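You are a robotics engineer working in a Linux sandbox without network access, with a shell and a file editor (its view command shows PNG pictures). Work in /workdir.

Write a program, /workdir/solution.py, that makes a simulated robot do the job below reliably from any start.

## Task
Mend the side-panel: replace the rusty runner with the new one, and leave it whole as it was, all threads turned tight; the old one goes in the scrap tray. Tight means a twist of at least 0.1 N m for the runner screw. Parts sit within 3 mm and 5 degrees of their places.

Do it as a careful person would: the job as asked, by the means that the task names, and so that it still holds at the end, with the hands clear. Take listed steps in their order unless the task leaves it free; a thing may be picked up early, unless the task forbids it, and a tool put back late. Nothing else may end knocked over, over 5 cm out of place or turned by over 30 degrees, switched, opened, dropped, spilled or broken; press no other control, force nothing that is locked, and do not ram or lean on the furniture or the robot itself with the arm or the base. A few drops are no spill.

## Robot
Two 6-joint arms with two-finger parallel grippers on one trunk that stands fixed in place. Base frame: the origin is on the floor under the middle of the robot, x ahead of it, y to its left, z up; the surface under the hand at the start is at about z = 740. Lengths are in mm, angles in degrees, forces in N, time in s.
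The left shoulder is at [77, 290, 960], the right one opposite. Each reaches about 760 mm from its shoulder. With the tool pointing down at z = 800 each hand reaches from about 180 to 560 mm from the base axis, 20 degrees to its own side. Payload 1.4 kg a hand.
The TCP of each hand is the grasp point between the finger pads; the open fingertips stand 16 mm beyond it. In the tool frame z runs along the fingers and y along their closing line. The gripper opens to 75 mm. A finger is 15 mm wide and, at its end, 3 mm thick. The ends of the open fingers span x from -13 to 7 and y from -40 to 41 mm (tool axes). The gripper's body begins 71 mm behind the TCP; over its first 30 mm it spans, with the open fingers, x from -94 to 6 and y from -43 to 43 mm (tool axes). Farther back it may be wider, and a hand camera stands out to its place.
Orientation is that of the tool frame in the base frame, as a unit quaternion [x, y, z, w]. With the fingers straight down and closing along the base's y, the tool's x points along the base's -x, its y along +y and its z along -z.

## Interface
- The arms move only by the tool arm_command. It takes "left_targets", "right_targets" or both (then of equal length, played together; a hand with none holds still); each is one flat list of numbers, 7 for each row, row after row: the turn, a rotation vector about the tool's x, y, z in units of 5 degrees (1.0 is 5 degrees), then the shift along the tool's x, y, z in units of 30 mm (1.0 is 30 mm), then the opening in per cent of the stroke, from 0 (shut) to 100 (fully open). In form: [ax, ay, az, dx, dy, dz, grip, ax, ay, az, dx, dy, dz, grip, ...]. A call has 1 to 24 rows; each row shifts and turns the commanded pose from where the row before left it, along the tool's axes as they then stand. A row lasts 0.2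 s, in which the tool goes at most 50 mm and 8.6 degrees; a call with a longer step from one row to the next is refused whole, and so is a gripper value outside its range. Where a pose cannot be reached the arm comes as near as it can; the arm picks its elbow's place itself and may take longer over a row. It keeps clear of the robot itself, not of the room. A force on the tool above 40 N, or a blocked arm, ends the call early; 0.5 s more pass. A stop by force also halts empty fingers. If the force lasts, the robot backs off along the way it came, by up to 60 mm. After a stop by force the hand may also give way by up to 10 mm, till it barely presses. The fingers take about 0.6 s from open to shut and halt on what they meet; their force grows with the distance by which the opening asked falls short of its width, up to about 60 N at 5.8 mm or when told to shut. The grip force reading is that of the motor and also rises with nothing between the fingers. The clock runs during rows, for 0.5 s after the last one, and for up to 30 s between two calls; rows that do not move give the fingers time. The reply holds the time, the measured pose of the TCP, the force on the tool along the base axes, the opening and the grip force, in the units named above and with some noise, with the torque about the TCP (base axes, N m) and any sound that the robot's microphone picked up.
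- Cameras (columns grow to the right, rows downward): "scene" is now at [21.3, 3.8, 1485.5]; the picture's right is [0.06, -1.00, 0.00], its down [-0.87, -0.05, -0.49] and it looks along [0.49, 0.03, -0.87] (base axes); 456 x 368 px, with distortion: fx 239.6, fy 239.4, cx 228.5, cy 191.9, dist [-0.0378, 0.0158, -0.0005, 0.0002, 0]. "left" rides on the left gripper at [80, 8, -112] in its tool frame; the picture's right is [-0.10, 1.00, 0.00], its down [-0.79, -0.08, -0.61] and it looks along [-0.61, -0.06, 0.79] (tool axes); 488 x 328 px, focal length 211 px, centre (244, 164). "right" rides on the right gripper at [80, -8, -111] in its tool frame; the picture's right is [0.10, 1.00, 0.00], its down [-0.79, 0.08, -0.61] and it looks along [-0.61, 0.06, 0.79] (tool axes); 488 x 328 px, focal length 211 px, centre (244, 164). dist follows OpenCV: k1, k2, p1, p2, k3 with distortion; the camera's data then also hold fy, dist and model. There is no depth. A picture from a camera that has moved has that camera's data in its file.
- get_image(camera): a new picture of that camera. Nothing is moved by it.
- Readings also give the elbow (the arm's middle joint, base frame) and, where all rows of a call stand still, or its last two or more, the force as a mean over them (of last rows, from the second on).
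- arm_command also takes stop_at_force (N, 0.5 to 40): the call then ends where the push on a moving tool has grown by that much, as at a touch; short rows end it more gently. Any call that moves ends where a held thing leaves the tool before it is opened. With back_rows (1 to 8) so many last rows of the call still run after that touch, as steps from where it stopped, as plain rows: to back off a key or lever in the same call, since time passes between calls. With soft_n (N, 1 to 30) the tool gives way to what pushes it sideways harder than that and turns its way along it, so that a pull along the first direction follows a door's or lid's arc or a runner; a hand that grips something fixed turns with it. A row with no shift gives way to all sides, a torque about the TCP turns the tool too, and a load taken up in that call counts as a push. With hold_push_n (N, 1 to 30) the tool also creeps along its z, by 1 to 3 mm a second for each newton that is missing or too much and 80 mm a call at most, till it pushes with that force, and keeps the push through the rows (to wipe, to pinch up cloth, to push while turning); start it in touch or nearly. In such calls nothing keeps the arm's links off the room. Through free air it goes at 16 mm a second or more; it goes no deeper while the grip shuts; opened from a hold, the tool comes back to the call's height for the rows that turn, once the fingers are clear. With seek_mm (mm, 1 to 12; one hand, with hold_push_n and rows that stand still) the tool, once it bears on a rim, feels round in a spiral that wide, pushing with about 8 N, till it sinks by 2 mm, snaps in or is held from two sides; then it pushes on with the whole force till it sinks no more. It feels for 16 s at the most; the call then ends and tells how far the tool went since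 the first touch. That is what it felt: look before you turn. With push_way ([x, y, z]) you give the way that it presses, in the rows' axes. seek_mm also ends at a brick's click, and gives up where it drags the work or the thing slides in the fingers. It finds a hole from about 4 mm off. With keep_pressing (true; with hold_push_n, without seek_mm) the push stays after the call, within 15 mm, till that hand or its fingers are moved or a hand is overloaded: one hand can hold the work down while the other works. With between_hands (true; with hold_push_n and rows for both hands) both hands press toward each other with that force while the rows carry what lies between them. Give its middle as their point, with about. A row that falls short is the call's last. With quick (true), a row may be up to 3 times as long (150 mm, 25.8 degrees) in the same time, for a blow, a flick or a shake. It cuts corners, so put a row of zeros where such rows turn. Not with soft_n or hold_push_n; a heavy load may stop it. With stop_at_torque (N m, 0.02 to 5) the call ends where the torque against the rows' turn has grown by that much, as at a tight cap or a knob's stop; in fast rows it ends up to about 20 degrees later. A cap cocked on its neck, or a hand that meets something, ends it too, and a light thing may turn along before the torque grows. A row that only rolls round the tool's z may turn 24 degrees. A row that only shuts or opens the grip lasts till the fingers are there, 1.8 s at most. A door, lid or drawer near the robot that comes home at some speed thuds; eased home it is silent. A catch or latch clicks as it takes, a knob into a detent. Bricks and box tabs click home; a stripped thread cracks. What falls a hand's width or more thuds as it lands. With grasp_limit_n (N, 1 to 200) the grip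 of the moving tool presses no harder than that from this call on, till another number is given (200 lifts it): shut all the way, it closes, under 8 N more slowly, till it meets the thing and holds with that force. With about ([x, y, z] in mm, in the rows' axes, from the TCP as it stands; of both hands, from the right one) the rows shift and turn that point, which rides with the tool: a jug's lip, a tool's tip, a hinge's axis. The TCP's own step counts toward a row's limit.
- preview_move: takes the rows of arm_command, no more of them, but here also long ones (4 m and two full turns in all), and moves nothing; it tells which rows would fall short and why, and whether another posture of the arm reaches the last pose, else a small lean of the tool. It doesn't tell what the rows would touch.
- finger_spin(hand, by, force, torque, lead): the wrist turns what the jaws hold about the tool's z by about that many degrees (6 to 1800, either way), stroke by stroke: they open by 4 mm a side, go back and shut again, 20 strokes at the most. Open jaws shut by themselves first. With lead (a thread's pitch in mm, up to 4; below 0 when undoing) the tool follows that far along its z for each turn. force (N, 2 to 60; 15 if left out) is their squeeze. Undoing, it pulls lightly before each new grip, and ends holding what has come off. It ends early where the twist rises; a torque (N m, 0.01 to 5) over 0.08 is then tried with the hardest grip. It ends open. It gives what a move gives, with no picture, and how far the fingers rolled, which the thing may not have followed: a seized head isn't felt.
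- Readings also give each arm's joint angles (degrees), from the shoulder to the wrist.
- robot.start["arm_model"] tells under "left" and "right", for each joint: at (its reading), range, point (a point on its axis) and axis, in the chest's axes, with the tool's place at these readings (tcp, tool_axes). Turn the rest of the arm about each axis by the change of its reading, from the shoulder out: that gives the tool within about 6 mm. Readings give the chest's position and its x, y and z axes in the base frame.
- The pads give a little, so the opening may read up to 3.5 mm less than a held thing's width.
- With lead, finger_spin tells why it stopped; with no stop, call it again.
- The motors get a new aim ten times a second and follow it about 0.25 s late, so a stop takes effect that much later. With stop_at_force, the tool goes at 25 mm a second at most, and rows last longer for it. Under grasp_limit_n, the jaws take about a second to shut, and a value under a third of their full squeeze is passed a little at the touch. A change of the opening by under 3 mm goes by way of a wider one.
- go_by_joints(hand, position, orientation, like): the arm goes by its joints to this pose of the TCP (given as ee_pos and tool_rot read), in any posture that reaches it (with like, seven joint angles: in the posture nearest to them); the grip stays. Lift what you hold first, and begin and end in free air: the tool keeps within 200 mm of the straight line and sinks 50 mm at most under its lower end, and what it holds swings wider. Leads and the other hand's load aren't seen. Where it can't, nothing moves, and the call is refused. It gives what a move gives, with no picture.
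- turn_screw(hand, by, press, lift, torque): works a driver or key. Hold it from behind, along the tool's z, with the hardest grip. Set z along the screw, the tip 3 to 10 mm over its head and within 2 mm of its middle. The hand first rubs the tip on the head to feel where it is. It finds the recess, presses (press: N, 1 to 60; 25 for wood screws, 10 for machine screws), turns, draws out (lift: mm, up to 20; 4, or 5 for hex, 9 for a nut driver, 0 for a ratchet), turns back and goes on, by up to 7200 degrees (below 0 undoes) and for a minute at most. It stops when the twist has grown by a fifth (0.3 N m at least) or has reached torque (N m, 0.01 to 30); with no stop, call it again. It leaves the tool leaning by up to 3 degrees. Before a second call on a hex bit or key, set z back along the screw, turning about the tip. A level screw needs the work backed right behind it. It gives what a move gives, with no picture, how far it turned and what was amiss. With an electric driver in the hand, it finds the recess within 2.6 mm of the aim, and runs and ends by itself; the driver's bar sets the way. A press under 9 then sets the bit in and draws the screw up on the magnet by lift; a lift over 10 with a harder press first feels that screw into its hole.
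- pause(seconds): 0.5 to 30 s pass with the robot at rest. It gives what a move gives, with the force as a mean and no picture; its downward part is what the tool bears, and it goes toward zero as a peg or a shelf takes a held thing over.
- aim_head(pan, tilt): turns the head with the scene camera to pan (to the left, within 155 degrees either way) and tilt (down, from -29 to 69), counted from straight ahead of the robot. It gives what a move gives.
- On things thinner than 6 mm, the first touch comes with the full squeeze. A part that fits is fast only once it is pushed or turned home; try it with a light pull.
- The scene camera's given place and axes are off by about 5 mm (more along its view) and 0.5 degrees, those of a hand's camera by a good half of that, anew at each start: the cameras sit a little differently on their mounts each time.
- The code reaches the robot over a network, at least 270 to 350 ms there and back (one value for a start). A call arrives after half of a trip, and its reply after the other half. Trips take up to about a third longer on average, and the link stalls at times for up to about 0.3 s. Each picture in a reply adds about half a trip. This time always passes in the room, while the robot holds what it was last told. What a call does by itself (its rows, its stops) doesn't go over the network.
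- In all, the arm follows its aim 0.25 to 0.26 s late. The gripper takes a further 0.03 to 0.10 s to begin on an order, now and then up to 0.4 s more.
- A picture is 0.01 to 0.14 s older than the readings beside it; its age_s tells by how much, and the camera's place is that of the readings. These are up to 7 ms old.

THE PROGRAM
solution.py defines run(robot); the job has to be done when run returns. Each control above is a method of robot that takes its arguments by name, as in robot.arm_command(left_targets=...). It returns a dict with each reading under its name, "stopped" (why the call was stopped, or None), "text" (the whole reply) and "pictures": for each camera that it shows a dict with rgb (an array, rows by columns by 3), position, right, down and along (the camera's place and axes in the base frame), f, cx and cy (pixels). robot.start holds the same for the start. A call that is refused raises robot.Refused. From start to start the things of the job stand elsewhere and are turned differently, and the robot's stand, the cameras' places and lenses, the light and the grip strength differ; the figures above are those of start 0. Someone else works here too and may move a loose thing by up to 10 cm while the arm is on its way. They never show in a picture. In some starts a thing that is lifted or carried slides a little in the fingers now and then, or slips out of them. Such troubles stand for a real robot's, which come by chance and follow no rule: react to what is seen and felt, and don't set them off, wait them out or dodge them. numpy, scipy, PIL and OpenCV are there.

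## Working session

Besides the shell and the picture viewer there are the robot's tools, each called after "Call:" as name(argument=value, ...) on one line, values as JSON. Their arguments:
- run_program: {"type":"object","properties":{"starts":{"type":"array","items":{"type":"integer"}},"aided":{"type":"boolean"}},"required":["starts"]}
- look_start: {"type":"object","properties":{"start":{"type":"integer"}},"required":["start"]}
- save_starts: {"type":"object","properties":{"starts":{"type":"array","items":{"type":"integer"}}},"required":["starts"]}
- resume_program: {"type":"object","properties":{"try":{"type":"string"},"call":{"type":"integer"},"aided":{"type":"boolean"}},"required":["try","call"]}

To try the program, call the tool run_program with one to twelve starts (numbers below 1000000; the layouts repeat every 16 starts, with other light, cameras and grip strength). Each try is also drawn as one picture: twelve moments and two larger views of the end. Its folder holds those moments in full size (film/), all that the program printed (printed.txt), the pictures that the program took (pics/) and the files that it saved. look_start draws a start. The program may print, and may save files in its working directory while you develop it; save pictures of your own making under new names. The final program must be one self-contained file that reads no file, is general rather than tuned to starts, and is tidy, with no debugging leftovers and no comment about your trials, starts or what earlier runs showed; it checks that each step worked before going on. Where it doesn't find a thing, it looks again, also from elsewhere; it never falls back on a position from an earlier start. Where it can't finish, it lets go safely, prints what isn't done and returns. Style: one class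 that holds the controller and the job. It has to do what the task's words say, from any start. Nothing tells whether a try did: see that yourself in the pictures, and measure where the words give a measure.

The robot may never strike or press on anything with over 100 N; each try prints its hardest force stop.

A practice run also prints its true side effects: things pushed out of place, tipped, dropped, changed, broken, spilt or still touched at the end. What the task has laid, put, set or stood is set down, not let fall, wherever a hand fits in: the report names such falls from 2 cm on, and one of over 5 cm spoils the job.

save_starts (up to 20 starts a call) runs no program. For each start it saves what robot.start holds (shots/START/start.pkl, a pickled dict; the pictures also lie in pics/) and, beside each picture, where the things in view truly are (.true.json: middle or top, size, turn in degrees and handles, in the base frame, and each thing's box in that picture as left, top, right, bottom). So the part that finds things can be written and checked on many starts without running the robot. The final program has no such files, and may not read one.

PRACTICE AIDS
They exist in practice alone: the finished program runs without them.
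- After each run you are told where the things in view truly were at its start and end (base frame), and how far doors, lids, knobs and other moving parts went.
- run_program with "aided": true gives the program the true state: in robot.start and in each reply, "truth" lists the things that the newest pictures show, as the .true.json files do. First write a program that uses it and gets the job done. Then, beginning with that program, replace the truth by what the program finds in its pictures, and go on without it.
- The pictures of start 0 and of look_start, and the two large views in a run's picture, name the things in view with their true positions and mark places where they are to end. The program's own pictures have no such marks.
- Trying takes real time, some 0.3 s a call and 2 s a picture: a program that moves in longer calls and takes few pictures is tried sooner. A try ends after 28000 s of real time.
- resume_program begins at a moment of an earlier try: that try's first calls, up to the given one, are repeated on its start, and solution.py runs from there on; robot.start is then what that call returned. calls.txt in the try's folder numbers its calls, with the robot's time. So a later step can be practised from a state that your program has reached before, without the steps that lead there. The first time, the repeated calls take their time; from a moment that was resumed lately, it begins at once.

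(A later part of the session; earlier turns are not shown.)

Call:
resume_program(try="017_start32", call=177, aided=true)

```text
start 32: the program ran to its end; ended at 1316 s after 387 calls; force stops 0; side effects: none; picture: runs/020_start32/film.png
truly, at the start (base frame, mm): runner middle [450.0, -258.0, 746.0], turned 176.0 degrees; runner screw middle [415.0, 85.0, 765.0], turned -90.0 degrees; runner screw middle [415.0, -10.0, 765.0], turned -90.0 degrees; rusty runner middle [415.0, -20.0, 773.0], turned -90.0 degrees; scrap tray top [433.0, 336.0, 744.0], turned 6.0 degrees; cross screwdriver middle [394.0, -402.0, 755.0], turned -34.0 degrees; scrap tray middle [433.0, 336.0, 754.0], turned 6.0 degrees; oak side-panel middle [440.0, -20.0, 766.0], turned -90.0 degrees; electric cross screwdriver middle [591.0, -21.0, 899.0], turned -111.0 degrees; way bar (green end pushed in: it drives in; red: o middle [595.0, -23.0, 848.0], slid to -5.0 (shut -5.0, open 5.0); electric cross screwdriver shaft middle [590.0, -21.0, 795.0], turned to -0.0 degrees (shut 0.0, open 360.0); tool block middle [590.0, -21.0, 775.0], turned -111.0 degrees
truly, at the end (base frame, mm): runner middle [415.0, -20.0, 773.0], turned -90.0 degrees; runner screw middle [415.0, 85.0, 765.0], turned 40.0 degrees; runner screw middle [415.0, -10.0, 765.0], turned -151.0 degrees; runner screw middle [415.0, -105.0, 765.0], turned -117.0 degrees; rusty runner middle [430.0, 336.0, 750.0], turned 6.0 degrees; scrap tray top [433.0, 336.0, 744.0], turned 6.0 degrees; cross screwdriver middle [394.0, -402.0, 755.0], turned -34.0 degrees; scrap tray middle [433.0, 336.0, 754.0], turned 6.0 degrees; left side arm middle [255.0, 791.0, 765.0], turned 156.0 degrees
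truly, parts that move: way bar (green end pushed in: it drives in; red: o slides from -5 (shut) to 5 (open) mm: -5 at the start, -5 to -5 on the way, -5 at the end; electric cross screwdriver shaft turns from 0 (shut) to 360 (open) degrees: -0 at the start, -0 to -0 on the way, -0 at the end
real s 1270
```

```bash
cd /workdir; cut -c1-170 runs/020_start32/out.txt | grep -v "  back"| sed '/STAGE 12/q'
```

```text
#177 t=442 === STAGE 8
#179 t=445 new runner 0.6396057 [   7.89 -232.42    0.     -0.     -0.    -92.  ]
#179 t=445 plan (7.333333333333333, 'right')
#179 t=445 goal [-25.    0.   27.3   0.    0.    0. ] [   0.      3.13   16.8  -122.05  122.05   10.68]
#181 t=455 runner 99/192 [0.92 0.79 0.92] [ 4.7   4.04 -0.97  0.04  0.   -2.16]
#182 t=459    lag [ 0.46 -0.42 -1.2   1.    0.68  0.61] [ 0.   -3.2  -1.96  5.16  0.    0.  ] [-0.21 -0.38 -0.34  0.81 -0.04  0.01]
#183 t=459 runner 136/252 [1.14 0.61 0.78] [ 0.07 -0.63 -1.1   0.06 -0.02 -0.08]
#184 t=463    lag [ 0.47 -0.55 -0.95  0.8   0.73  0.56] [-0.   -3.32 -1.76  5.08 -0.   -0.  ] [ 0.31 -0.17 -0.07  0.04 -0.09 -0.06]
#184 t=463   settled 1 0.34
#185 t=465 landed [ 0.28 -0.05  5.22  0.09  0.06  0.06] [0.2 0.3 0.5]
#186 t=466 gripped 44.2 [ 0.39 -1.63  2.28 -0.37  0.16  0.08] [-0.6  0.3  1. ]
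#187 t=468 sweep 19.6
#188 t=472 carried 44.2 ([-26, -3, 79], -90, 1)
#189 t=475    lag [ 0.21 -0.   -1.1   0.64  0.4   0.17] [ 0.   -2.05 -3.23  5.27  0.    0.  ] [ 1.58 -0.9   3.62 -0.35 -0.12 -0.1 ]
#190 t=475 runner 52/76 [0.99 0.49 0.64] [-0.01 -0.65  0.66 -0.52  0.04  0.13]
#191 t=479    lag [ 0.13  0.34 -1.69  0.95  0.37  0.4 ] [ 0.   -1.97 -3.23  5.2   0.    0.  ] [-0.05 -0.86  0.19 -0.05  0.01  0.32]
#191 t=479   settled 1 1.44
#192 t=481   slid [-3.5   3.5  -5.48  4.  ] [-2.76  3.35  2.74  0.13  3.91 -0.07] [-0.9 -0.5  2.9] ([-27, 2, 36], -90, 4)
#193 t=482   slid [-3.5  -7.5  -4.84  4.  ] [-2.24  2.04  2.17  0.84  3.15  0.11] [1.4 2.7 4.3] ([-27, 1, 35], -90, 3)
#194 t=484   slid [ -3.5 -12.   -4.2   4. ] [-1.69  0.2   1.25  1.3   2.95  0.27] [1.  3.3 4.3] ([-27, 0, 35], -90, 3)
#195 t=485   slid [ -3.5  -16.5   -3.96   4.  ] [-1.29 -0.23  1.25  2.08  2.92  0.3 ] [1.2 4.2 3.8] ([-26, 0, 35], -90, 3)
#196 t=487   slid [ 7.5 -9.  -5.4  4. ] [1.04 0.35 1.8  1.35 4.46 0.36] [-3.5 -0.3  1.7] ([-25, 0, 35], -90, 4)
#197 t=488   slid [12.  -9.  -6.9  4. ] [1.61 0.77 2.21 1.28 5.2  0.2 ] [-3.7  1.3  1.5] ([-24, 0, 36], -90, 5)
#198 t=490   slid [12.  -9.  -5.9 -2. ] [1.14 0.17 0.08 1.93 0.66 0.29] [-2.7  1.9  8. ] ([-25, 0, 34], -90, 1)
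#199 t=491   slid [ 0.   0.  -7.4  0. ] [-0.87  2.35  0.18  1.71  0.26  0.48] [-2.1 -0.9  1.6] ([-25, 0, 34], -90, 0)
#200 t=493   slid [-13.    13.    -7.48   0.  ] [-3.03  3.57  0.74 -0.25 -1.21  0.39] [ 1.4 -2.5  3.4] ([-25, 0, 34], -90, 1)
#201 t=495   slid [ 0.    0.   -3.98  0.  ] [-0.39  0.85  0.55 -0.11 -0.89  0.19] [-1.9  0.   0.2] ([-25, 0, 34], -90, 1)
#204 t=498 runner 95/143 [1.11 0.73 0.8 ] [ 0.11  0.1   1.6  -0.18  0.03  0.15]
#204 t=498 lies False (array([ 0.11,  0.1 ,  1.6 , -0.18,  0.03,  0.15]), np.float64(0.3410877740960559)) ([-25, 0, 33], -90, 0)
#204 t=498 plan (7.333333333333333, 'left')
#204 t=498 goal [-25.    0.   27.3   0.    0.    0. ] [  0.    -3.13  16.8  122.05 122.05 -10.68]
#207 t=510 runner 102/150 [0.89 0.94 1.17] [-0.08  1.29  0.75 -0.2   0.04 -0.01]
#208 t=513    lag [ 0.46  0.18 -2.48  1.71  0.74  0.48] [ 0.   -1.9  -3.51  5.42  0.   -0.  ] [-2.74  4.84 -1.52 -0.72 -0.23 -0.28]
#209 t=513 runner 99/160 [0.89 1.02 1.31] [ 0.08  0.6  -0.47 -0.1   0.03  0.03]
#210 t=517    lag [ 0.34  0.09 -2.28  1.35  0.67  0.55] [ 0.   -2.03 -3.3   5.33  0.    0.  ] [ 0.1   1.01  0.07 -0.15 -0.23 -0.16]
#210 t=517   settled 1 1.04
#211 t=519 landed [ 0.3  -0.16  6.16  0.1   0.19  0.09] [ 0.7 -1.1  0.7]
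#212 t=520 gripped 44.0 [-0.33  0.03  4.44 -0.06  0.19  0.09] [ 0.1 -0.9  4.2]
#213 t=522 sweep 20.0
#214 t=525 carried 44.0 ([-25, -1, 67], -90, 2)
#215 t=527    lag [ 0.39  0.23 -1.84  1.17  0.65  0.76] [ 0.   -1.94 -3.42  5.36  0.    0.  ] [ 1.59 -1.94  2.74  0.3   0.27 -0.21]
#216 t=527 runner 65/93 [0.84 1.28 1.34] [ 0.09 -2.19 -1.24  0.04 -0.   -0.19]
#217 t=531    lag [ 0.27  0.57 -2.16  1.36  0.67  0.6 ] [ 0.   -1.95 -3.34  5.29  0.    0.  ] [ 1.02  0.88  1.12  0.12  0.16 -0.  ]
#217 t=531   settled 1 1.29
#218 t=533   slid [-3.5   3.5  -4.44  4.  ] [-2.56  3.85  2.19  0.06  4.02 -0.26] [-0.4 -0.6  4.2] ([-27, 3, 36], -90, 4)
#219 t=534   slid [-3.5  -7.5  -5.94  4.  ] [-1.81 -1.83  1.22  0.34  4.24 -0.36] [-2.   4.3  0.6] ([-24, 0, 35], -90, 4)
#220 t=536   slid [ -3.5  -12.    -6.82   4.  ] [-1.9  -2.33  1.37  0.84  4.57 -0.3 ] [-1.6  3.1  2.4] ([-24, 0, 35], -90, 4)
#221 t=538   slid [ 7.5 -9.  -7.7  4. ] [ 0.07  0.11  1.48  1.54  5.34 -0.02] [-3.7  4.1  2.4] ([-24, 0, 35], -90, 5)
#222 t=539   slid [12.   -9.   -8.18  4.  ] [0.75 0.59 1.6  1.93 5.92 0.11] [-4.3  4.1  2.9] ([-24, 0, 35], -90, 5)
#223 t=540   slid [12.   -9.   -7.18 -2.  ] [ 0.74 -0.03 -0.32  1.58  0.84  0.11] [-1.  -1.   7.9] ([-25, 0, 33], -90, 0)
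#224 t=542   slid [ 0.   0.  -6.3  0. ] [ 0.31  0.05 -0.29  0.27  0.03  0.08] [ 1.1 -1.   4.6] ([-25, 0, 33], -90, 0)
#225 t=544   slid [-13.    13.    -5.42   0.  ] [-1.23  0.84  0.49 -2.33 -2.27 -0.03] [ 2.5 -3.   4.6] ([-26, 0, 34], -90, 2)
#226 t=546   slid [ 0.    0.   -1.92  0.  ] [-0.82  1.12 -0.18 -0.47 -0.06  0.01] [-1.4  2.4 -0.4] ([-25, 0, 33], -90, 0)
#229 t=549 runner 105/162 [0.88 1.03 1.29] [-0.21  0.74  1.35 -0.1   0.02  0.08]
#229 t=549 lies True (array([-0.21,  0.74,  1.35, -0.1 ,  0.02,  0.08]), np.float64(0.8248822403673469)) ([-25, 0, 33], -90, 0)
#229 t=549 KEEP
#229 t=549 === STAGE 9
#229 t=549 move left 14
#231 t=556    lag [ 0.37 -0.63 -0.91  0.72  0.61  0.48] [ 0.   -3.15 -2.45  5.61 -0.   -0.  ] [ 1.16 -0.81 -3.67  0.09 -0.6   0.22]
#233 t=560    lag [ 0.46 -0.45 -1.31  1.2   0.61  0.5 ] [ 0.   -3.32 -2.21  5.53  0.   -0.  ] [-0.06 -0.62 -0.19  0.02  0.27  0.07]
#233 t=560   settled 1 0.63
#236 t=562 pinch [ 0.32 -0.11  2.84] 9.0 [ 0.7 -0.8  4.3] [([36, 225, 19], 137, 1)]
#237 t=565 pulled 16.31238888340488 9.0 [ 0.3 -0.2 -0.8] [([32, 226, 34], 137, 2)]
#238 t=566 lifted 9.0 [-0.9 -0.8 -0.6] [([32, 226, 45], 137, 1)]
#240 t=571    lag [ 0.45 -0.08 -1.76  1.32  0.67  0.46] [ 0.   -3.02 -2.76  5.78  0.    0.  ] [-1.26  0.2   0.97 -0.07  0.03  0.03]
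#242 t=575    lag [ 0.33 -0.13 -1.66  1.18  0.69  0.26] [-0.   -3.23 -2.47  5.7  -0.   -0.  ] [-0.06  1.08  0.08 -0.04 -0.09  0.08]
#244 t=578    lag [ 0.45  0.03 -1.92  1.45  0.72  0.62] [ 0.   -3.23 -2.47  5.7   0.    0.  ] [-0.09 -1.04  0.1  -0.01  0.17 -0.23]
#245 t=581    lag [ 0.58  0.03 -1.84  1.2   0.79  0.6 ] [-0.   -3.23 -2.47  5.7  -0.   -0.  ] [-0.41 -0.69  0.38 -0.04 -0.17  0.14]
#246 t=584    lag [ 0.51 -0.03 -1.74  1.21  0.8   0.76] [-0.   -3.23 -2.47  5.7  -0.   -0.  ] [ 0.52  0.37 -0.14 -0.02  0.05 -0.23]
#246 t=584   settled 3 0.67
#247 t=585 peck 0 [-0.29  0.61  5.  ] [-0.77  0.47 -3.95] 9.0 [-0.9  0.5  7.2] [([-25, 105, 31], 120, 0)]
#249 t=588 let go [([-25, 105, 31], 120, 0)] ([-26, 0, 33], -90, 0)
#249 t=588 KEEP
#249 t=588 === STAGE 10
#249 t=588 move left 20
#251 t=592    lag [ 0.77 -0.32 -1.31  1.    0.93  0.64] [-0.   -4.4  -2.53  6.93 -0.    0.  ] [ 1.24 -0.99 -0.52 -0.04 -0.08  0.36]
#253 t=596    lag [ 0.87 -0.32 -1.46  1.29  0.96  0.99] [ 0.   -4.61 -2.3   6.91  0.    0.  ] [ 0.09 -0.74 -0.4  -0.01  0.16 -0.26]
#253 t=596   settled 1 0.8
#256 t=599 pinch [0.   0.85 1.85] 9.0 [ 1.  -0.6  2.2] [([-35, 226, 19], -8, 0)]
#257 t=602 pulled 18.921471062012188 9.0 [-0.4 -0.4 -1.4] [([-38, 226, 37], -8, 1)]
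#258 t=603 lifted 9.0 [-0.8  0.7 -1.2] [([-38, 226, 48], -8, 1)]
#260 t=609    lag [ 0.27  0.73 -3.24  2.3   0.59  0.36] [-0.   -1.74 -3.69  5.43 -0.    0.  ] [-1.86  4.86  1.78  0.16  0.27  0.07]
#262 t=612    lag [ 0.34  0.35 -2.52  1.59  0.7   0.32] [ 0.   -2.   -3.22  5.22  0.    0.  ] [-0.34 -0.29 -0.24 -0.07 -0.39  0.1 ]
#264 t=616    lag [ 0.28  0.57 -3.33  2.21  0.79  0.39] [-0.   -2.   -3.22  5.22 -0.   -0.  ] [-1.56  0.66 -1.1  -0.11  0.04 -0.12]
#265 t=619    lag [ 0.23  0.42 -2.79  1.86  0.58  0.25] [-0.   -2.   -3.22  5.22 -0.    0.  ] [1.31 0.02 0.66 0.2  0.04 0.08]
#266 t=621    lag [ 0.2  -0.11 -2.05  1.12  0.56  0.31] [ 0.   -2.   -3.22  5.22  0.    0.  ] [-1.12  0.14 -1.23  0.02 -0.53 -0.08]
#266 t=621   settled 3 1.08
#267 t=623 peck 0 [ 0.66 -0.57  6.6 ] [-1.28  0.07 -4.33] 9.0 [-0.4 -0.3  4.6] [([-25, -85, 31], -41, 0)]
#269 t=626 let go [([-25, -85, 31], -41, 0)] ([-26, 0, 33], -90, 0)
#269 t=626 KEEP
#269 t=626 === STAGE 11
#269 t=626 move left 14
#271 t=631    lag [ 0.54 -0.34 -1.64  1.27  0.59  0.81] [ 0.   -3.54 -2.44  5.99  0.   -0.  ] [ 2.78 -2.44 -0.52  0.04  0.33 -0.16]
#273 t=635    lag [ 0.64 -0.45 -1.39  1.09  0.84  0.61] [-0.   -3.72 -2.21  5.93 -0.   -0.  ] [ 0.7   0.19  0.06 -0.22 -0.04  0.3 ]
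#273 t=635   settled 1 0.71
#276 t=638 pinch [0.35 0.26 1.75] 9.2 [ 0.  -0.1  3. ] [([1, 225, 19], -80, 1)]
#277 t=641 pulled 17.28480459412424 9.2 [-0.3  0.  -0.7] [([-3, 226, 35], -80, 2)]
#278 t=642 lifted 9.2 [ 1.2 -0.1 -0.6] [([-2, 226, 46], -80, 2)]
#280 t=647    lag [ 0.3   0.01 -2.05  1.23  0.59  0.41] [-0.   -2.36 -3.02  5.38 -0.    0.  ] [-1.88  2.18  1.17  0.16 -0.06 -0.14]
#282 t=651    lag [ 0.41  0.2  -2.38  1.66  0.83  0.55] [ 0.   -2.57 -2.68  5.25  0.    0.  ] [ 0.4  -0.31  0.09 -0.22  0.28 -0.03]
#284 t=655    lag [ 0.29  0.18 -2.44  1.61  0.54  0.52] [-0.   -2.57 -2.68  5.25 -0.   -0.  ] [-0.72  0.14 -0.29  0.26 -0.12 -0.09]
#285 t=657    lag [ 0.38  0.27 -2.65  2.09  0.59  0.55] [ 0.   -2.57 -2.68  5.25  0.    0.  ] [ 1.03 -0.61 -0.34 -0.04  0.37  0.06]
#286 t=660    lag [ 0.33  0.31 -2.46  1.57  0.5   0.44] [-0.   -2.57 -2.68  5.25 -0.    0.  ] [-0.69  0.22  1.2   0.09 -0.29  0.06]
#286 t=660   settled 3 1.17
#287 t=662 peck 0 [ 0.93 -0.58  4.02] [ 0.64 -0.16  0.91] 9.2 [ 0.1 -0.9  8.9] [([-24, 11, 36], -107, 1)]
#288 t=664    lag [ 0.38  0.39 -2.87  2.1   0.73  0.39] [ 0.   -2.58 -2.67  5.25  0.   -0.  ] [-0.23  0.33 -0.99 -0.22  0.19  0.09]
#289 t=667    lag [ 0.29  0.33 -2.76  2.06  0.8   0.6 ] [-0.   -2.58 -2.67  5.25 -0.    0.  ] [ 0.28  0.73 -0.06 -0.1   0.   -0.29]
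#290 t=670    lag [ 0.37  0.23 -2.54  1.82  0.54  0.54] [-0.   -2.58 -2.67  5.25 -0.   -0.  ] [ 0.11 -1.29  0.1   0.28 -0.11  0.13]
#290 t=670   settled 3 1.41
#291 t=671 peck 1 [-1.36 -0.67  4.89] [-0.74 -0.1  -3.92] 9.2 [-1.   0.3  6.1] [([-25, 10, 31], -107, 0)]
#293 t=674 let go [([-25, 10, 31], -107, 0)] ([-25, 0, 33], -90, 0)
#293 t=674 KEEP
#293 t=674 === STAGE 12
```

```bash
cd /workdir; ls; ls src dev; wc -l src/*.py; grep -n "STAGE" runs/020_start32/out.txt | tail -20; ls runs | tail
```

```text
dev
pics
runs
shots
solution.py
src
start0
tools
view
dev:
an1.py
an10.py
an11.py
an12.py
an13.py
an14.py
an15.py
an16.py
an2.py
an3.py
an4.py
an5.py
an6.py
an7.py
an8.py
an9.py
base.py
base2.py
cal.py
e1.py
e10.py
e11.py
e12.py
e13.py
e14.py
e15.py
e2.py
e3.py
e4.py
e5.py
e6.py
e7.py
e8.py
e9.py
find1.py
find2.py
find3.py
find4.py
fing.py
kin.py
mk.sh
plan1.py
plan2.py
reach.py
rect.py
replay.py
rs.sh
rv.py
tail.py
track.py
v1.py
v2.py
v3.py
vutil.py
vw.py

src:
a_head.py
b_arm.py
c_vision.py
d_move.py
e_find.py
f_screws.py
g_runners.py
h_job.py
  208 src/a_head.py
  173 src/b_arm.py
  177 src/c_vision.py
  130 src/d_move.py
  103 src/e_find.py
  146 src/f_screws.py
  180 src/g_runners.py
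   19 src/h_job.py
 1136 total
1:#177 t=442 === STAGE 8
57:#229 t=549 === STAGE 9
74:#249 t=588 === STAGE 10
91:#269 t=626 === STAGE 11
113:#293 t=674 === STAGE 12
172:#361 t=854 === STAGE 13
228:#426 t=1021 === STAGE 14
370:#563 t=1312 === STAGE 15
015_start30
015_start31
016_start0
017_start32
017_start33
017_start37
017_start42
018_start32
019_start32
020_start32
```

```bash
cd /workdir; cat src/a_head.py src/b_arm.py
```

```text
"""Mend the side-panel: swap its rusty runner for the new one.

The screws are turned with the fingertips and wait in the screw stand meanwhile.
Places are given in the jig's frame (origin on the table under the panel's middle,
y along the panel); the hand cameras keep each arm's model true to that frame.
"""
from itertools import product

import cv2
import numpy as np
from scipy.spatial.transform import Rotation

HANDS = ("left", "right")
JOINTS = [0, 1, 3, 4, 5, 6]
PLAY = np.array([0.12, 0.12, 0.15, 0.22, 0.25, 0.3])     # degrees
DRIFT = 0.006
TABLE_Z = 740.0
BOARD = 27.3                    # heights over the table
FLOOR = BOARD + 1.3
RIM = BOARD + 1.5               # of the pocket in which a runner sits
STAND = 19.3
SEAT = np.array([-25.0, 0.0, BOARD])
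SCREW_YS = (-85.0, 10.0, 105.0)
PANEL_HOLES = [(SEAT[0], y, FLOOR) for y in SCREW_YS]
STAND_HOLES = [(x, 224.9, STAND) for x in (-35.0, 0.0, 35.0)]
SLOTS = ((55, 7.5), (-22, 3.8), (-50, 7.5))     # along a runner: middle and half length
SHANK = 10.6
PROUD = 4.3                     # how far a screw stands out of the stand
TURNS = 6                       # from tight to the thread's end, 1 mm each
CORNER = np.array([6.0, 0, 16])  # the fingertips' lowest corner, in the tool's frame
HAND_BALLS = np.array([(-60, 0, -85, 60), (80, 0, -112, 35), (-43, 0, -180, 55), (0, 0, -10, 45)])
CRUISE = 75.0                   # height of the fingertips on their way

# Looks: log brightness and log red-to-blue, counted from the table's.
TABLE, PINE, OAK, RAIL = (0, 0), (0.45, 0.35), (0.15, 0.75), (0.35, 0.55)
RUST, STEEL, BLACK, PAINT = (-0.45, 0.65), (0.3, -0.12), (-0.9, 0), (-0.55, 0.1)
SHINE = (0.4, -0.05)
MIRROR = (np.nan, -0.1)         # bare steel may show any brightness

# Stencils for the view from above. Each part is a sum of (cue, x0, x1, y0, y1, weight); the parts multiply.
GRID = np.dstack([*np.mgrid[-600:601:4, -600:601:4], np.zeros((301, 301))])
JIG_STENCIL = [[("warm", -85, 85, -172, 172, 2), ("warm", -120, 120, -200, 200, -2), ("warm", -60, 60, 208, 240, 0.3),
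                ("dark", -45, -5, -125, 125, 0.4), ("dark", 5, 45, -125, 125, -0.4)]]
TRAY_STENCIL = [[("red", -50, 50, -145, 145, 2), ("red", -76, 76, -172, 172, -2)]]
DRIVER_STENCIL = [[("blue", -64, 64, -20, 20, 1.5), ("blue", -96, 96, -60, 60, -1.5)]]
RUNNER_STENCIL = [[("edge", -24, -16, -124, 124, 1.5), ("edge", 16, 24, -124, 124, 1.5), ("edge", -40, 40, -160, 160, -3),
                   ("dark", -16, 16, -100, 124, -0.5), ("warm", -16, 16, -124, 124, -1)],
                  [("dark", -12, 12, -122, -110, 1.5), ("dark", -32, 32, -148, -84, -1.5),
                   ("light", -60, 60, -170, -130, -1)]]


def frame(rot=None, pos=(0, 0, 0)):
    pose = np.eye(4)
    pose[:3, :3], pose[:3, 3] = np.eye(3) if rot is None else rot, pos
    return pose


def spin(degrees):
    """Rotation matrix of a rotation vector in degrees."""
    return cv2.Rodrigues(np.radians(np.asarray(degrees, float)))[0]


def flat(x, y, z=0.0, yaw=0.0):
    return frame(spin([0, 0, yaw]), (x, y, z))


def nudge(step):
    """Pose of a shift in mm and a rotation vector in degrees; apart() undoes it."""
    return frame(spin(step[3:]), step[:3])


def apart(pose):
    return np.r_[pose[:3, 3], Rotation.from_matrix(pose[:3, :3]).as_rotvec(degrees=True)]


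def inv(pose):
    return frame(pose[:3, :3].T, -pose[:3, :3].T @ pose[:3, 3])


def carry(pose, points):
    return np.asarray(points, float) @ pose[:3, :3].T + pose[:3, 3]


def wrap(degrees):
    return (degrees + 180) % 360 - 180


def yaw_of(pose):
    return np.degrees(np.arctan2(pose[1, 0], pose[0, 0]))


def pointing(azimuth, lean):
    """Tool axes with the fingers down, leaning toward the azimuth, the camera behind them."""
    return spin([0, 0, azimuth]) @ spin([0, -lean, 0]) @ np.diag([-1.0, 1.0, -1.0])


def spread_of(*deviations):
    return np.diag(np.square(deviations, dtype=float))


def placed(rot, point, at):
    """The tool's pose with these axes that brings its own point to a place."""
    return frame(rot, np.asarray(at, float) - rot @ point)


def pinch_point(lean, out=0.0):
    """The point of the tool, level with the fingertips' lowest corner, for a screw whose head is so far above."""
    angle = np.radians(lean)
    back = min(6, (1.2 + out / 2) / np.tan(angle))
    return CORNER + back * np.array([-np.cos(angle), 0, np.sin(angle)])


def raised(pose, height):
    return flat(0, 0, height) @ pose


def level(pose, height):
    return flat(*pose[:2, 3], height, yaw_of(pose))


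def box(x0, x1, y0, y1, z0, z1, look, at=(0, 0, 0)):
    return np.r_[np.minimum((x0, y0, z0), (x1, y1, z1)) + at,
                 np.maximum((x0, y0, z0), (x1, y1, z1)) + at, look]


def jig_boxes():
    boxes = [box(-85, 85, -172, 172, 1, 8.8, PINE), box(-63, 63, -150, 150, 8.8, BOARD, OAK),
             box(33, 63, -150, 150, BOARD, 42, RAIL), box(-61.8, 61.8, 206.7, 243.1, 1, STAND, RAIL),
             box(-36.5, -13.5, -138.7, -129.3, BOARD, BOARD + 0.1, PAINT)]
    for end in (-1, 1):
        boxes.append(box(-85, 85, 150 * end, 172 * end, 8.8, 20.2, PINE))
        boxes += [box(63 * s, 85 * s, 110 * end, 150 * end, 8.8, 20.2, PINE) for s in (-1, 1)]
    return boxes


def runner_boxes(look, at=(0, 0, 0)):
    """A runner about the middle of its underside, with its stop toward -y."""
    wide, high = (22.1, 10.8) if look is RUST else (22.5, 12.4)
    boxes = [box(-wide, wide, -125, 125, 0, 1.3, look, at), box(-13.4, 13.4, -123.4, -108.4, 1.3, 10, BLACK, at)]
    boxes += [box(-2.1, 2.1, y - half, y + half, 1.3, 1.4, BLACK, at) for y, half in SLOTS]
    for side in (-1, 1):
        boxes.append(box(20.9 * side, wide * side, -125, 125, 1.3, high, look, at))
        if look is RUST:
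            boxes.append(box(17.5 * side, 20.8 * side, 28, 96, 8.7, 9.6, SHINE, at))
    return boxes


def runner_solids(pose):
    """The corners of a runner in short lengths."""
    return [carry(pose, [(x, y + end, z) for x in (-23, 23) for end in (0, 50) for z in (0, 13)])
            for y in range(-125, 125, 50)]


def shape(boxes, rings=(), ground=TABLE, either=False):
    """Points along the edges of boxes and of level rings (x, y, z, radius, contrast inward).

    With either, an edge may be lighter on either side.
    """
    boxes, rows = np.array(boxes), []
    for low, high in zip(boxes[:, :3], boxes[:, 3:6]):
        for axis in range(3):
            length = high[axis] - low[axis]
            if length < 4:
                continue
            mark = high[2] - low[2] < 0.5
            count = max(2, int(length / (2 if mark else 5)))
            for first in (low, high):
                for second in (high,) if mark else (low, high):
                    points = np.zeros((count, 8))
                    points[:, axis] = low[axis] + length * (np.arange(count) + 0.75) / (count + 0.5)
                    one, other = [k for k in range(3) if k != axis]
                    points[:, one], points[:, other], points[:, 3 + axis] = first[one], second[other], 1
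                    rows.append(points)
    for x, y, z, radius, *contrast in rings:
        for angle in np.arange(10) * np.pi / 5:
            c, s = np.cos(angle), np.sin(angle)
            rows.append([[x + radius * c, y + radius * s, z, -s, c, 0, *contrast]])
    rows = np.concatenate(rows)
    rows = rows[np.unique(rows[:, :6].round(1), axis=0, return_index=True)[1]]
    return {"boxes": boxes, "points": rows[:, :3], "along": rows[:, 3:6], "contrast": rows[:, 6:],
            "ground": ground, "either": either}


def fingertips(gap):
    """The outline of both fingers as a hand's camera sees it, in the tool's frame."""
    lines = [((6.4, 2.3, 14), (7.4, 5.8, -10), 1), ((7.4, 6.9, -15), (8.4, 14.1, -35), 1),
             ((-9.3, 0, 10), (-26.6, 0, -14), -1)]
    rows = []
    for side in (-1, 1):
        for *ends, sign in lines:
            start, end = (np.array(ends) + (0, gap / 2, 0)) * (1, side, 1)
            along = (end - start) / np.linalg.norm(end - start)
            rows += [[*point, *along, side * sign, 0] for point in np.linspace(start, end, 12)]
    rows = np.array(rows)
    return {"boxes": np.array([box(0, 1, 0, 1, 900, 901, TABLE)]), "ground": TABLE, "either": False,
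            "points": rows[:, :3], "along": rows[:, 3:6], "contrast": rows[:, 6:]}


RUSTY = shape(runner_boxes(RUST), ground=OAK)
NEW_ON_TABLE = shape(runner_boxes(STEEL), either=True)
NEW_ON_PANEL = shape(runner_boxes(MIRROR), ground=OAK)


class Failed(Exception):
    """A step did not work and cannot be made good."""


class Mender:
    def __init__(self, robot):
        self.robot = robot
        self.now = dict(robot.start)
        self.random = np.random.default_rng(1)
        self.chain = {hand: self.read_chain(robot.start["arm_model"][hand]) for hand in HANDS}
        self.aim = {hand: self.reading(hand) for hand in HANDS}
        self.grip = {hand: self.gap(hand) for hand in HANDS}
        # Estimated: the jig's place, and each arm's joint offsets, joint play, overall bias and camera mount.
        names = ("offset", "play", "bias", "mount")
        self.part = {hand: {name: slice(4 + 24 * k + 6 * n, 10 + 24 * k + 6 * n) for n, name in enumerate(names)}
                     for k, hand in enumerate(HANDS)}
        arm = np.r_[1.0, 1.3, 1.0, 3.5, 1.8, 1.8, PLAY, 14, 8, 8, 0.7, 1.3, 1.0, 2.2, 3.0, 3.0, 0.3, 0.3, 0.3]
        self.state, self.spread = np.zeros(52), np.diag(np.r_[6.0, 6.0, 1.0, 0.5, arm, arm] ** 2)
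        self.seen_at = {hand: self.joints(hand) for hand in HANDS}
        self.mount = {}
        self.on_panel = runner_boxes(RUST, SEAT)
        self.screws = {hole: 0.0 for hole in PANEL_HOLES}     # how high each stands out of its hole
        self.lag = {hand: np.zeros(6) for hand in HANDS}
        self.hidden = []                # solids on the jig that the fixture leaves out
        self.held = {}                  # a carried runner's pose in the tool's frame
        self.head = self.now["head pan, tilt"]
        self.from_base = self.driver = None

    # ------------------------------------------------------------------ the arms' models

    def read_chain(self, model):
        chest = frame(np.array(self.now["chest axes"], float).T, self.now["chest position"])
        axes = np.array(model["axis"], float)[JOINTS] @ chest[:3, :3].T
        tool = frame(Rotation.from_matrix(np.array(model["tool_axes"]).T).as_matrix(), model["tcp"])
        return {"at": np.array(model["at"])[JOINTS], "range": np.array(model["range"])[JOINTS], "tool": chest @ tool,
                "point": carry(chest, model["point"])[JOINTS], "axis": axes / np.linalg.norm(axes, axis=1)[:, None]}

    def forward(self, hand, angles):
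        """The tool's pose in the base frame, and its shift and turn for a degree of each joint."""
        chain, pose, points, axes = self.chain[hand], np.eye(4), [], []
        for point, axis, angle in zip(chain["point"], chain["axis"], angles - chain["at"]):
            points.append(carry(pose, point))
            axes.append(pose[:3, :3] @ axis)
            turn = spin(axis * angle)
            pose = pose @ frame(turn, point - turn @ point)
        pose = pose @ chain["tool"]
        return pose, np.c_[np.radians(np.cross(axes, pose[:3, 3] - points)), axes].T

    def inverse(self, hand, pose, angles):
        """Joint angles for a pose in the base frame, and by how many mm they miss it."""
        low, high = self.chain[hand]["range"].T
        weight = np.array([1, 1, 1, 3.5, 3.5, 3.5])
        for _ in range(40):
            here, rates = self.forward(hand, angles)
            miss = weight * np.r_[pose[:3, 3] - here[:3, 3], apart(pose @ inv(here))[3:]]
            rates = weight[:, None] * rates
            change = np.linalg.solve(rates.T @ rates + 0.03 * np.eye(6), rates.T @ miss)
            moved = np.clip(angles + change * min(1, 25 / (np.abs(change).max() + 1e-9)), low - 8, high + 8)
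            if np.abs(moved - angles).max() < 0.002:
                break
            angles = moved
        return angles, np.linalg.norm(miss)

    def reading(self, hand):
        return frame(Rotation.from_quat(self.now[hand + "_tool_rot"]).as_matrix(), self.now[hand + "_ee_pos"])

    def joints(self, hand):
        return self.inverse(hand, self.reading(hand), np.array(self.now[hand + "_joint angles"])[JOINTS])[0]

    def gap(self, hand):
        return self.now[hand + "_finger_gap"]

    def force(self, hand):
        return self.now[hand + "_ft_force"]

    def jig(self, state):
        return flat(state[0], state[1], TABLE_Z + state[2], state[3])

    def slack(self, hand, state):
        return state[self.part[hand]["offset"]] + state[self.part[hand]["play"]]

    def tool_at(self, hand, angles, state):
        """Where the tool truly is, in the jig's frame, when the joints read these angles."""
        pose, bias = self.forward(hand, angles + self.slack(hand, state))[0], state[self.part[hand]["bias"]]
        return inv(self.jig(state)) @ frame(spin(bias[3:]) @ pose[:3, :3], pose[:3, 3] + bias[:3])

    def angles_for(self, hand, pose, angles):
        """What the joints read when the tool truly has this pose in the jig's frame, and the miss in mm."""
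        pose, bias = self.jig(self.state) @ pose, self.state[self.part[hand]["bias"]]
        slack = self.slack(hand, self.state)
        angles, miss = self.inverse(hand, frame(spin(-bias[3:]) @ pose[:3, :3], pose[:3, 3] - bias[:3]), angles + slack)
        return angles - slack, miss

    def tool(self, hand):
        return self.tool_at(hand, self.joints(hand), self.state)

    def lens(self, hand, state):
        """The hand camera's pose in the tool's frame."""
        return self.mount[hand] @ nudge(state[self.part[hand]["mount"]])

    def age(self, hand):
        """The farther an arm has moved since its last picture, the less that picture tells."""
        angles, part = self.joints(hand), self.part[hand]
        way = np.abs(angles - self.seen_at[hand])
        self.seen_at[hand] = angles
        keep = np.ones(len(self.state))
        keep[part["play"]] = np.exp(-0.05 - way / 2 - way.max() / 30)
        self.state *= keep
        self.spread *= np.outer(keep, keep)
        self.spread[part["play"], part["play"]] += np.diag(PLAY ** 2 * (1 - keep[part["play"]] ** 2))
        self.spread[part["offset"], part["offset"]] += np.eye(6) * DRIFT ** 2 * way.max()

    def expect(self, predict):
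        """A pose that follows from the state, and its nudge for a unit of each of the state's parts."""
        pose = predict(self.state)
        units = 1e-3 * np.eye(len(self.state))
        return pose, 1e3 * np.array([apart(predict(self.state + unit) @ inv(pose)) for unit in units]).T

    def learn(self, predict, rates, pose, spread):
        """Takes in that the predicted pose is this one, now known within this spread."""
        before = rates @ self.spread @ rates.T
        gain = self.spread @ rates.T @ np.linalg.inv(before)
        for _ in range(4):
            self.state = self.state + gain @ apart(pose @ inv(predict(self.state)))
        self.spread = self.spread - gain @ (before - spread) @ gain.T
        self.spread = (self.spread + self.spread.T) / 2

    def fixture(self):
        """The jig, the stand and the panel with what is on them now."""
        rings = [(x, y, z + out + 2.7, 5.3, 0.3, -0.5) for (x, y, z), out in self.screws.items()]
        rings += [(*hole, 2.6, -1, -0.3) for hole in STAND_HOLES if hole not in self.screws]
        return shape(jig_boxes() + self.on_panel, rings)

    def find_mount(self, hand, picture):
        """Learns from the open fingers' outline how the hand's camera sits; tells whether they showed."""
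        view = self.prepare(picture)
        self.mount[hand] = inv(self.reading(hand)) @ view["given"]

        def predict(state):
            return self.lens(hand, state)

        camera, rates = self.expect(predict)
        step, after, good, _ = self.fit(view, fingertips(self.gap(hand)), camera, rates @ self.spread @ rates.T)
        if good > 40:
            self.learn(predict, rates, nudge(step) @ camera, after)
        return good > 40

    def take_in(self, hand, picture):
        """Corrects the arm's model by the jig's edges in a hand's picture; tells how many of them fit."""
        view = self.prepare(picture)
        self.age(hand)
        angles, to_lens = self.joints(hand), inv(self.lens(hand, self.state))
        view = self.masked(view, [carry(to_lens, solid) for solid in self.hand_solids(self.gap(hand))])

        def predict(state):
            return self.tool_at(hand, angles, state) @ self.lens(hand, state)

        camera, rates = self.expect(predict)
        hidden = [carry(inv(camera), solid) for solid in self.hidden]
        if hand in self.held:
            hidden += runner_solids(to_lens @ self.held[hand])
        rest = self.masked(view, hidden)
        body, play, known = self.fixture(), self.part[hand]["play"], self.spread
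        for widen in (0, 0.7, 2):
            self.spread = known.copy()
            self.spread[play, play] += widen ** 2 * np.eye(6)
            step, after, good, shown = self.fit(rest, body, camera, rates @ self.spread @ rates.T)
            view["found"] = good > 25 and good > 0.42 * shown
            if view["found"] or shown < 25:
                break
        if view["found"]:
            self.learn(predict, rates, nudge(step) @ camera, after)
        else:
            self.spread = known
        view["camera"], view["score"] = predict(self.state), (good, shown, widen)
        view["step"] = (nudge(step) @ camera @ to_lens)[:3, 3] - (camera @ to_lens)[:3, 3]
        return view
```

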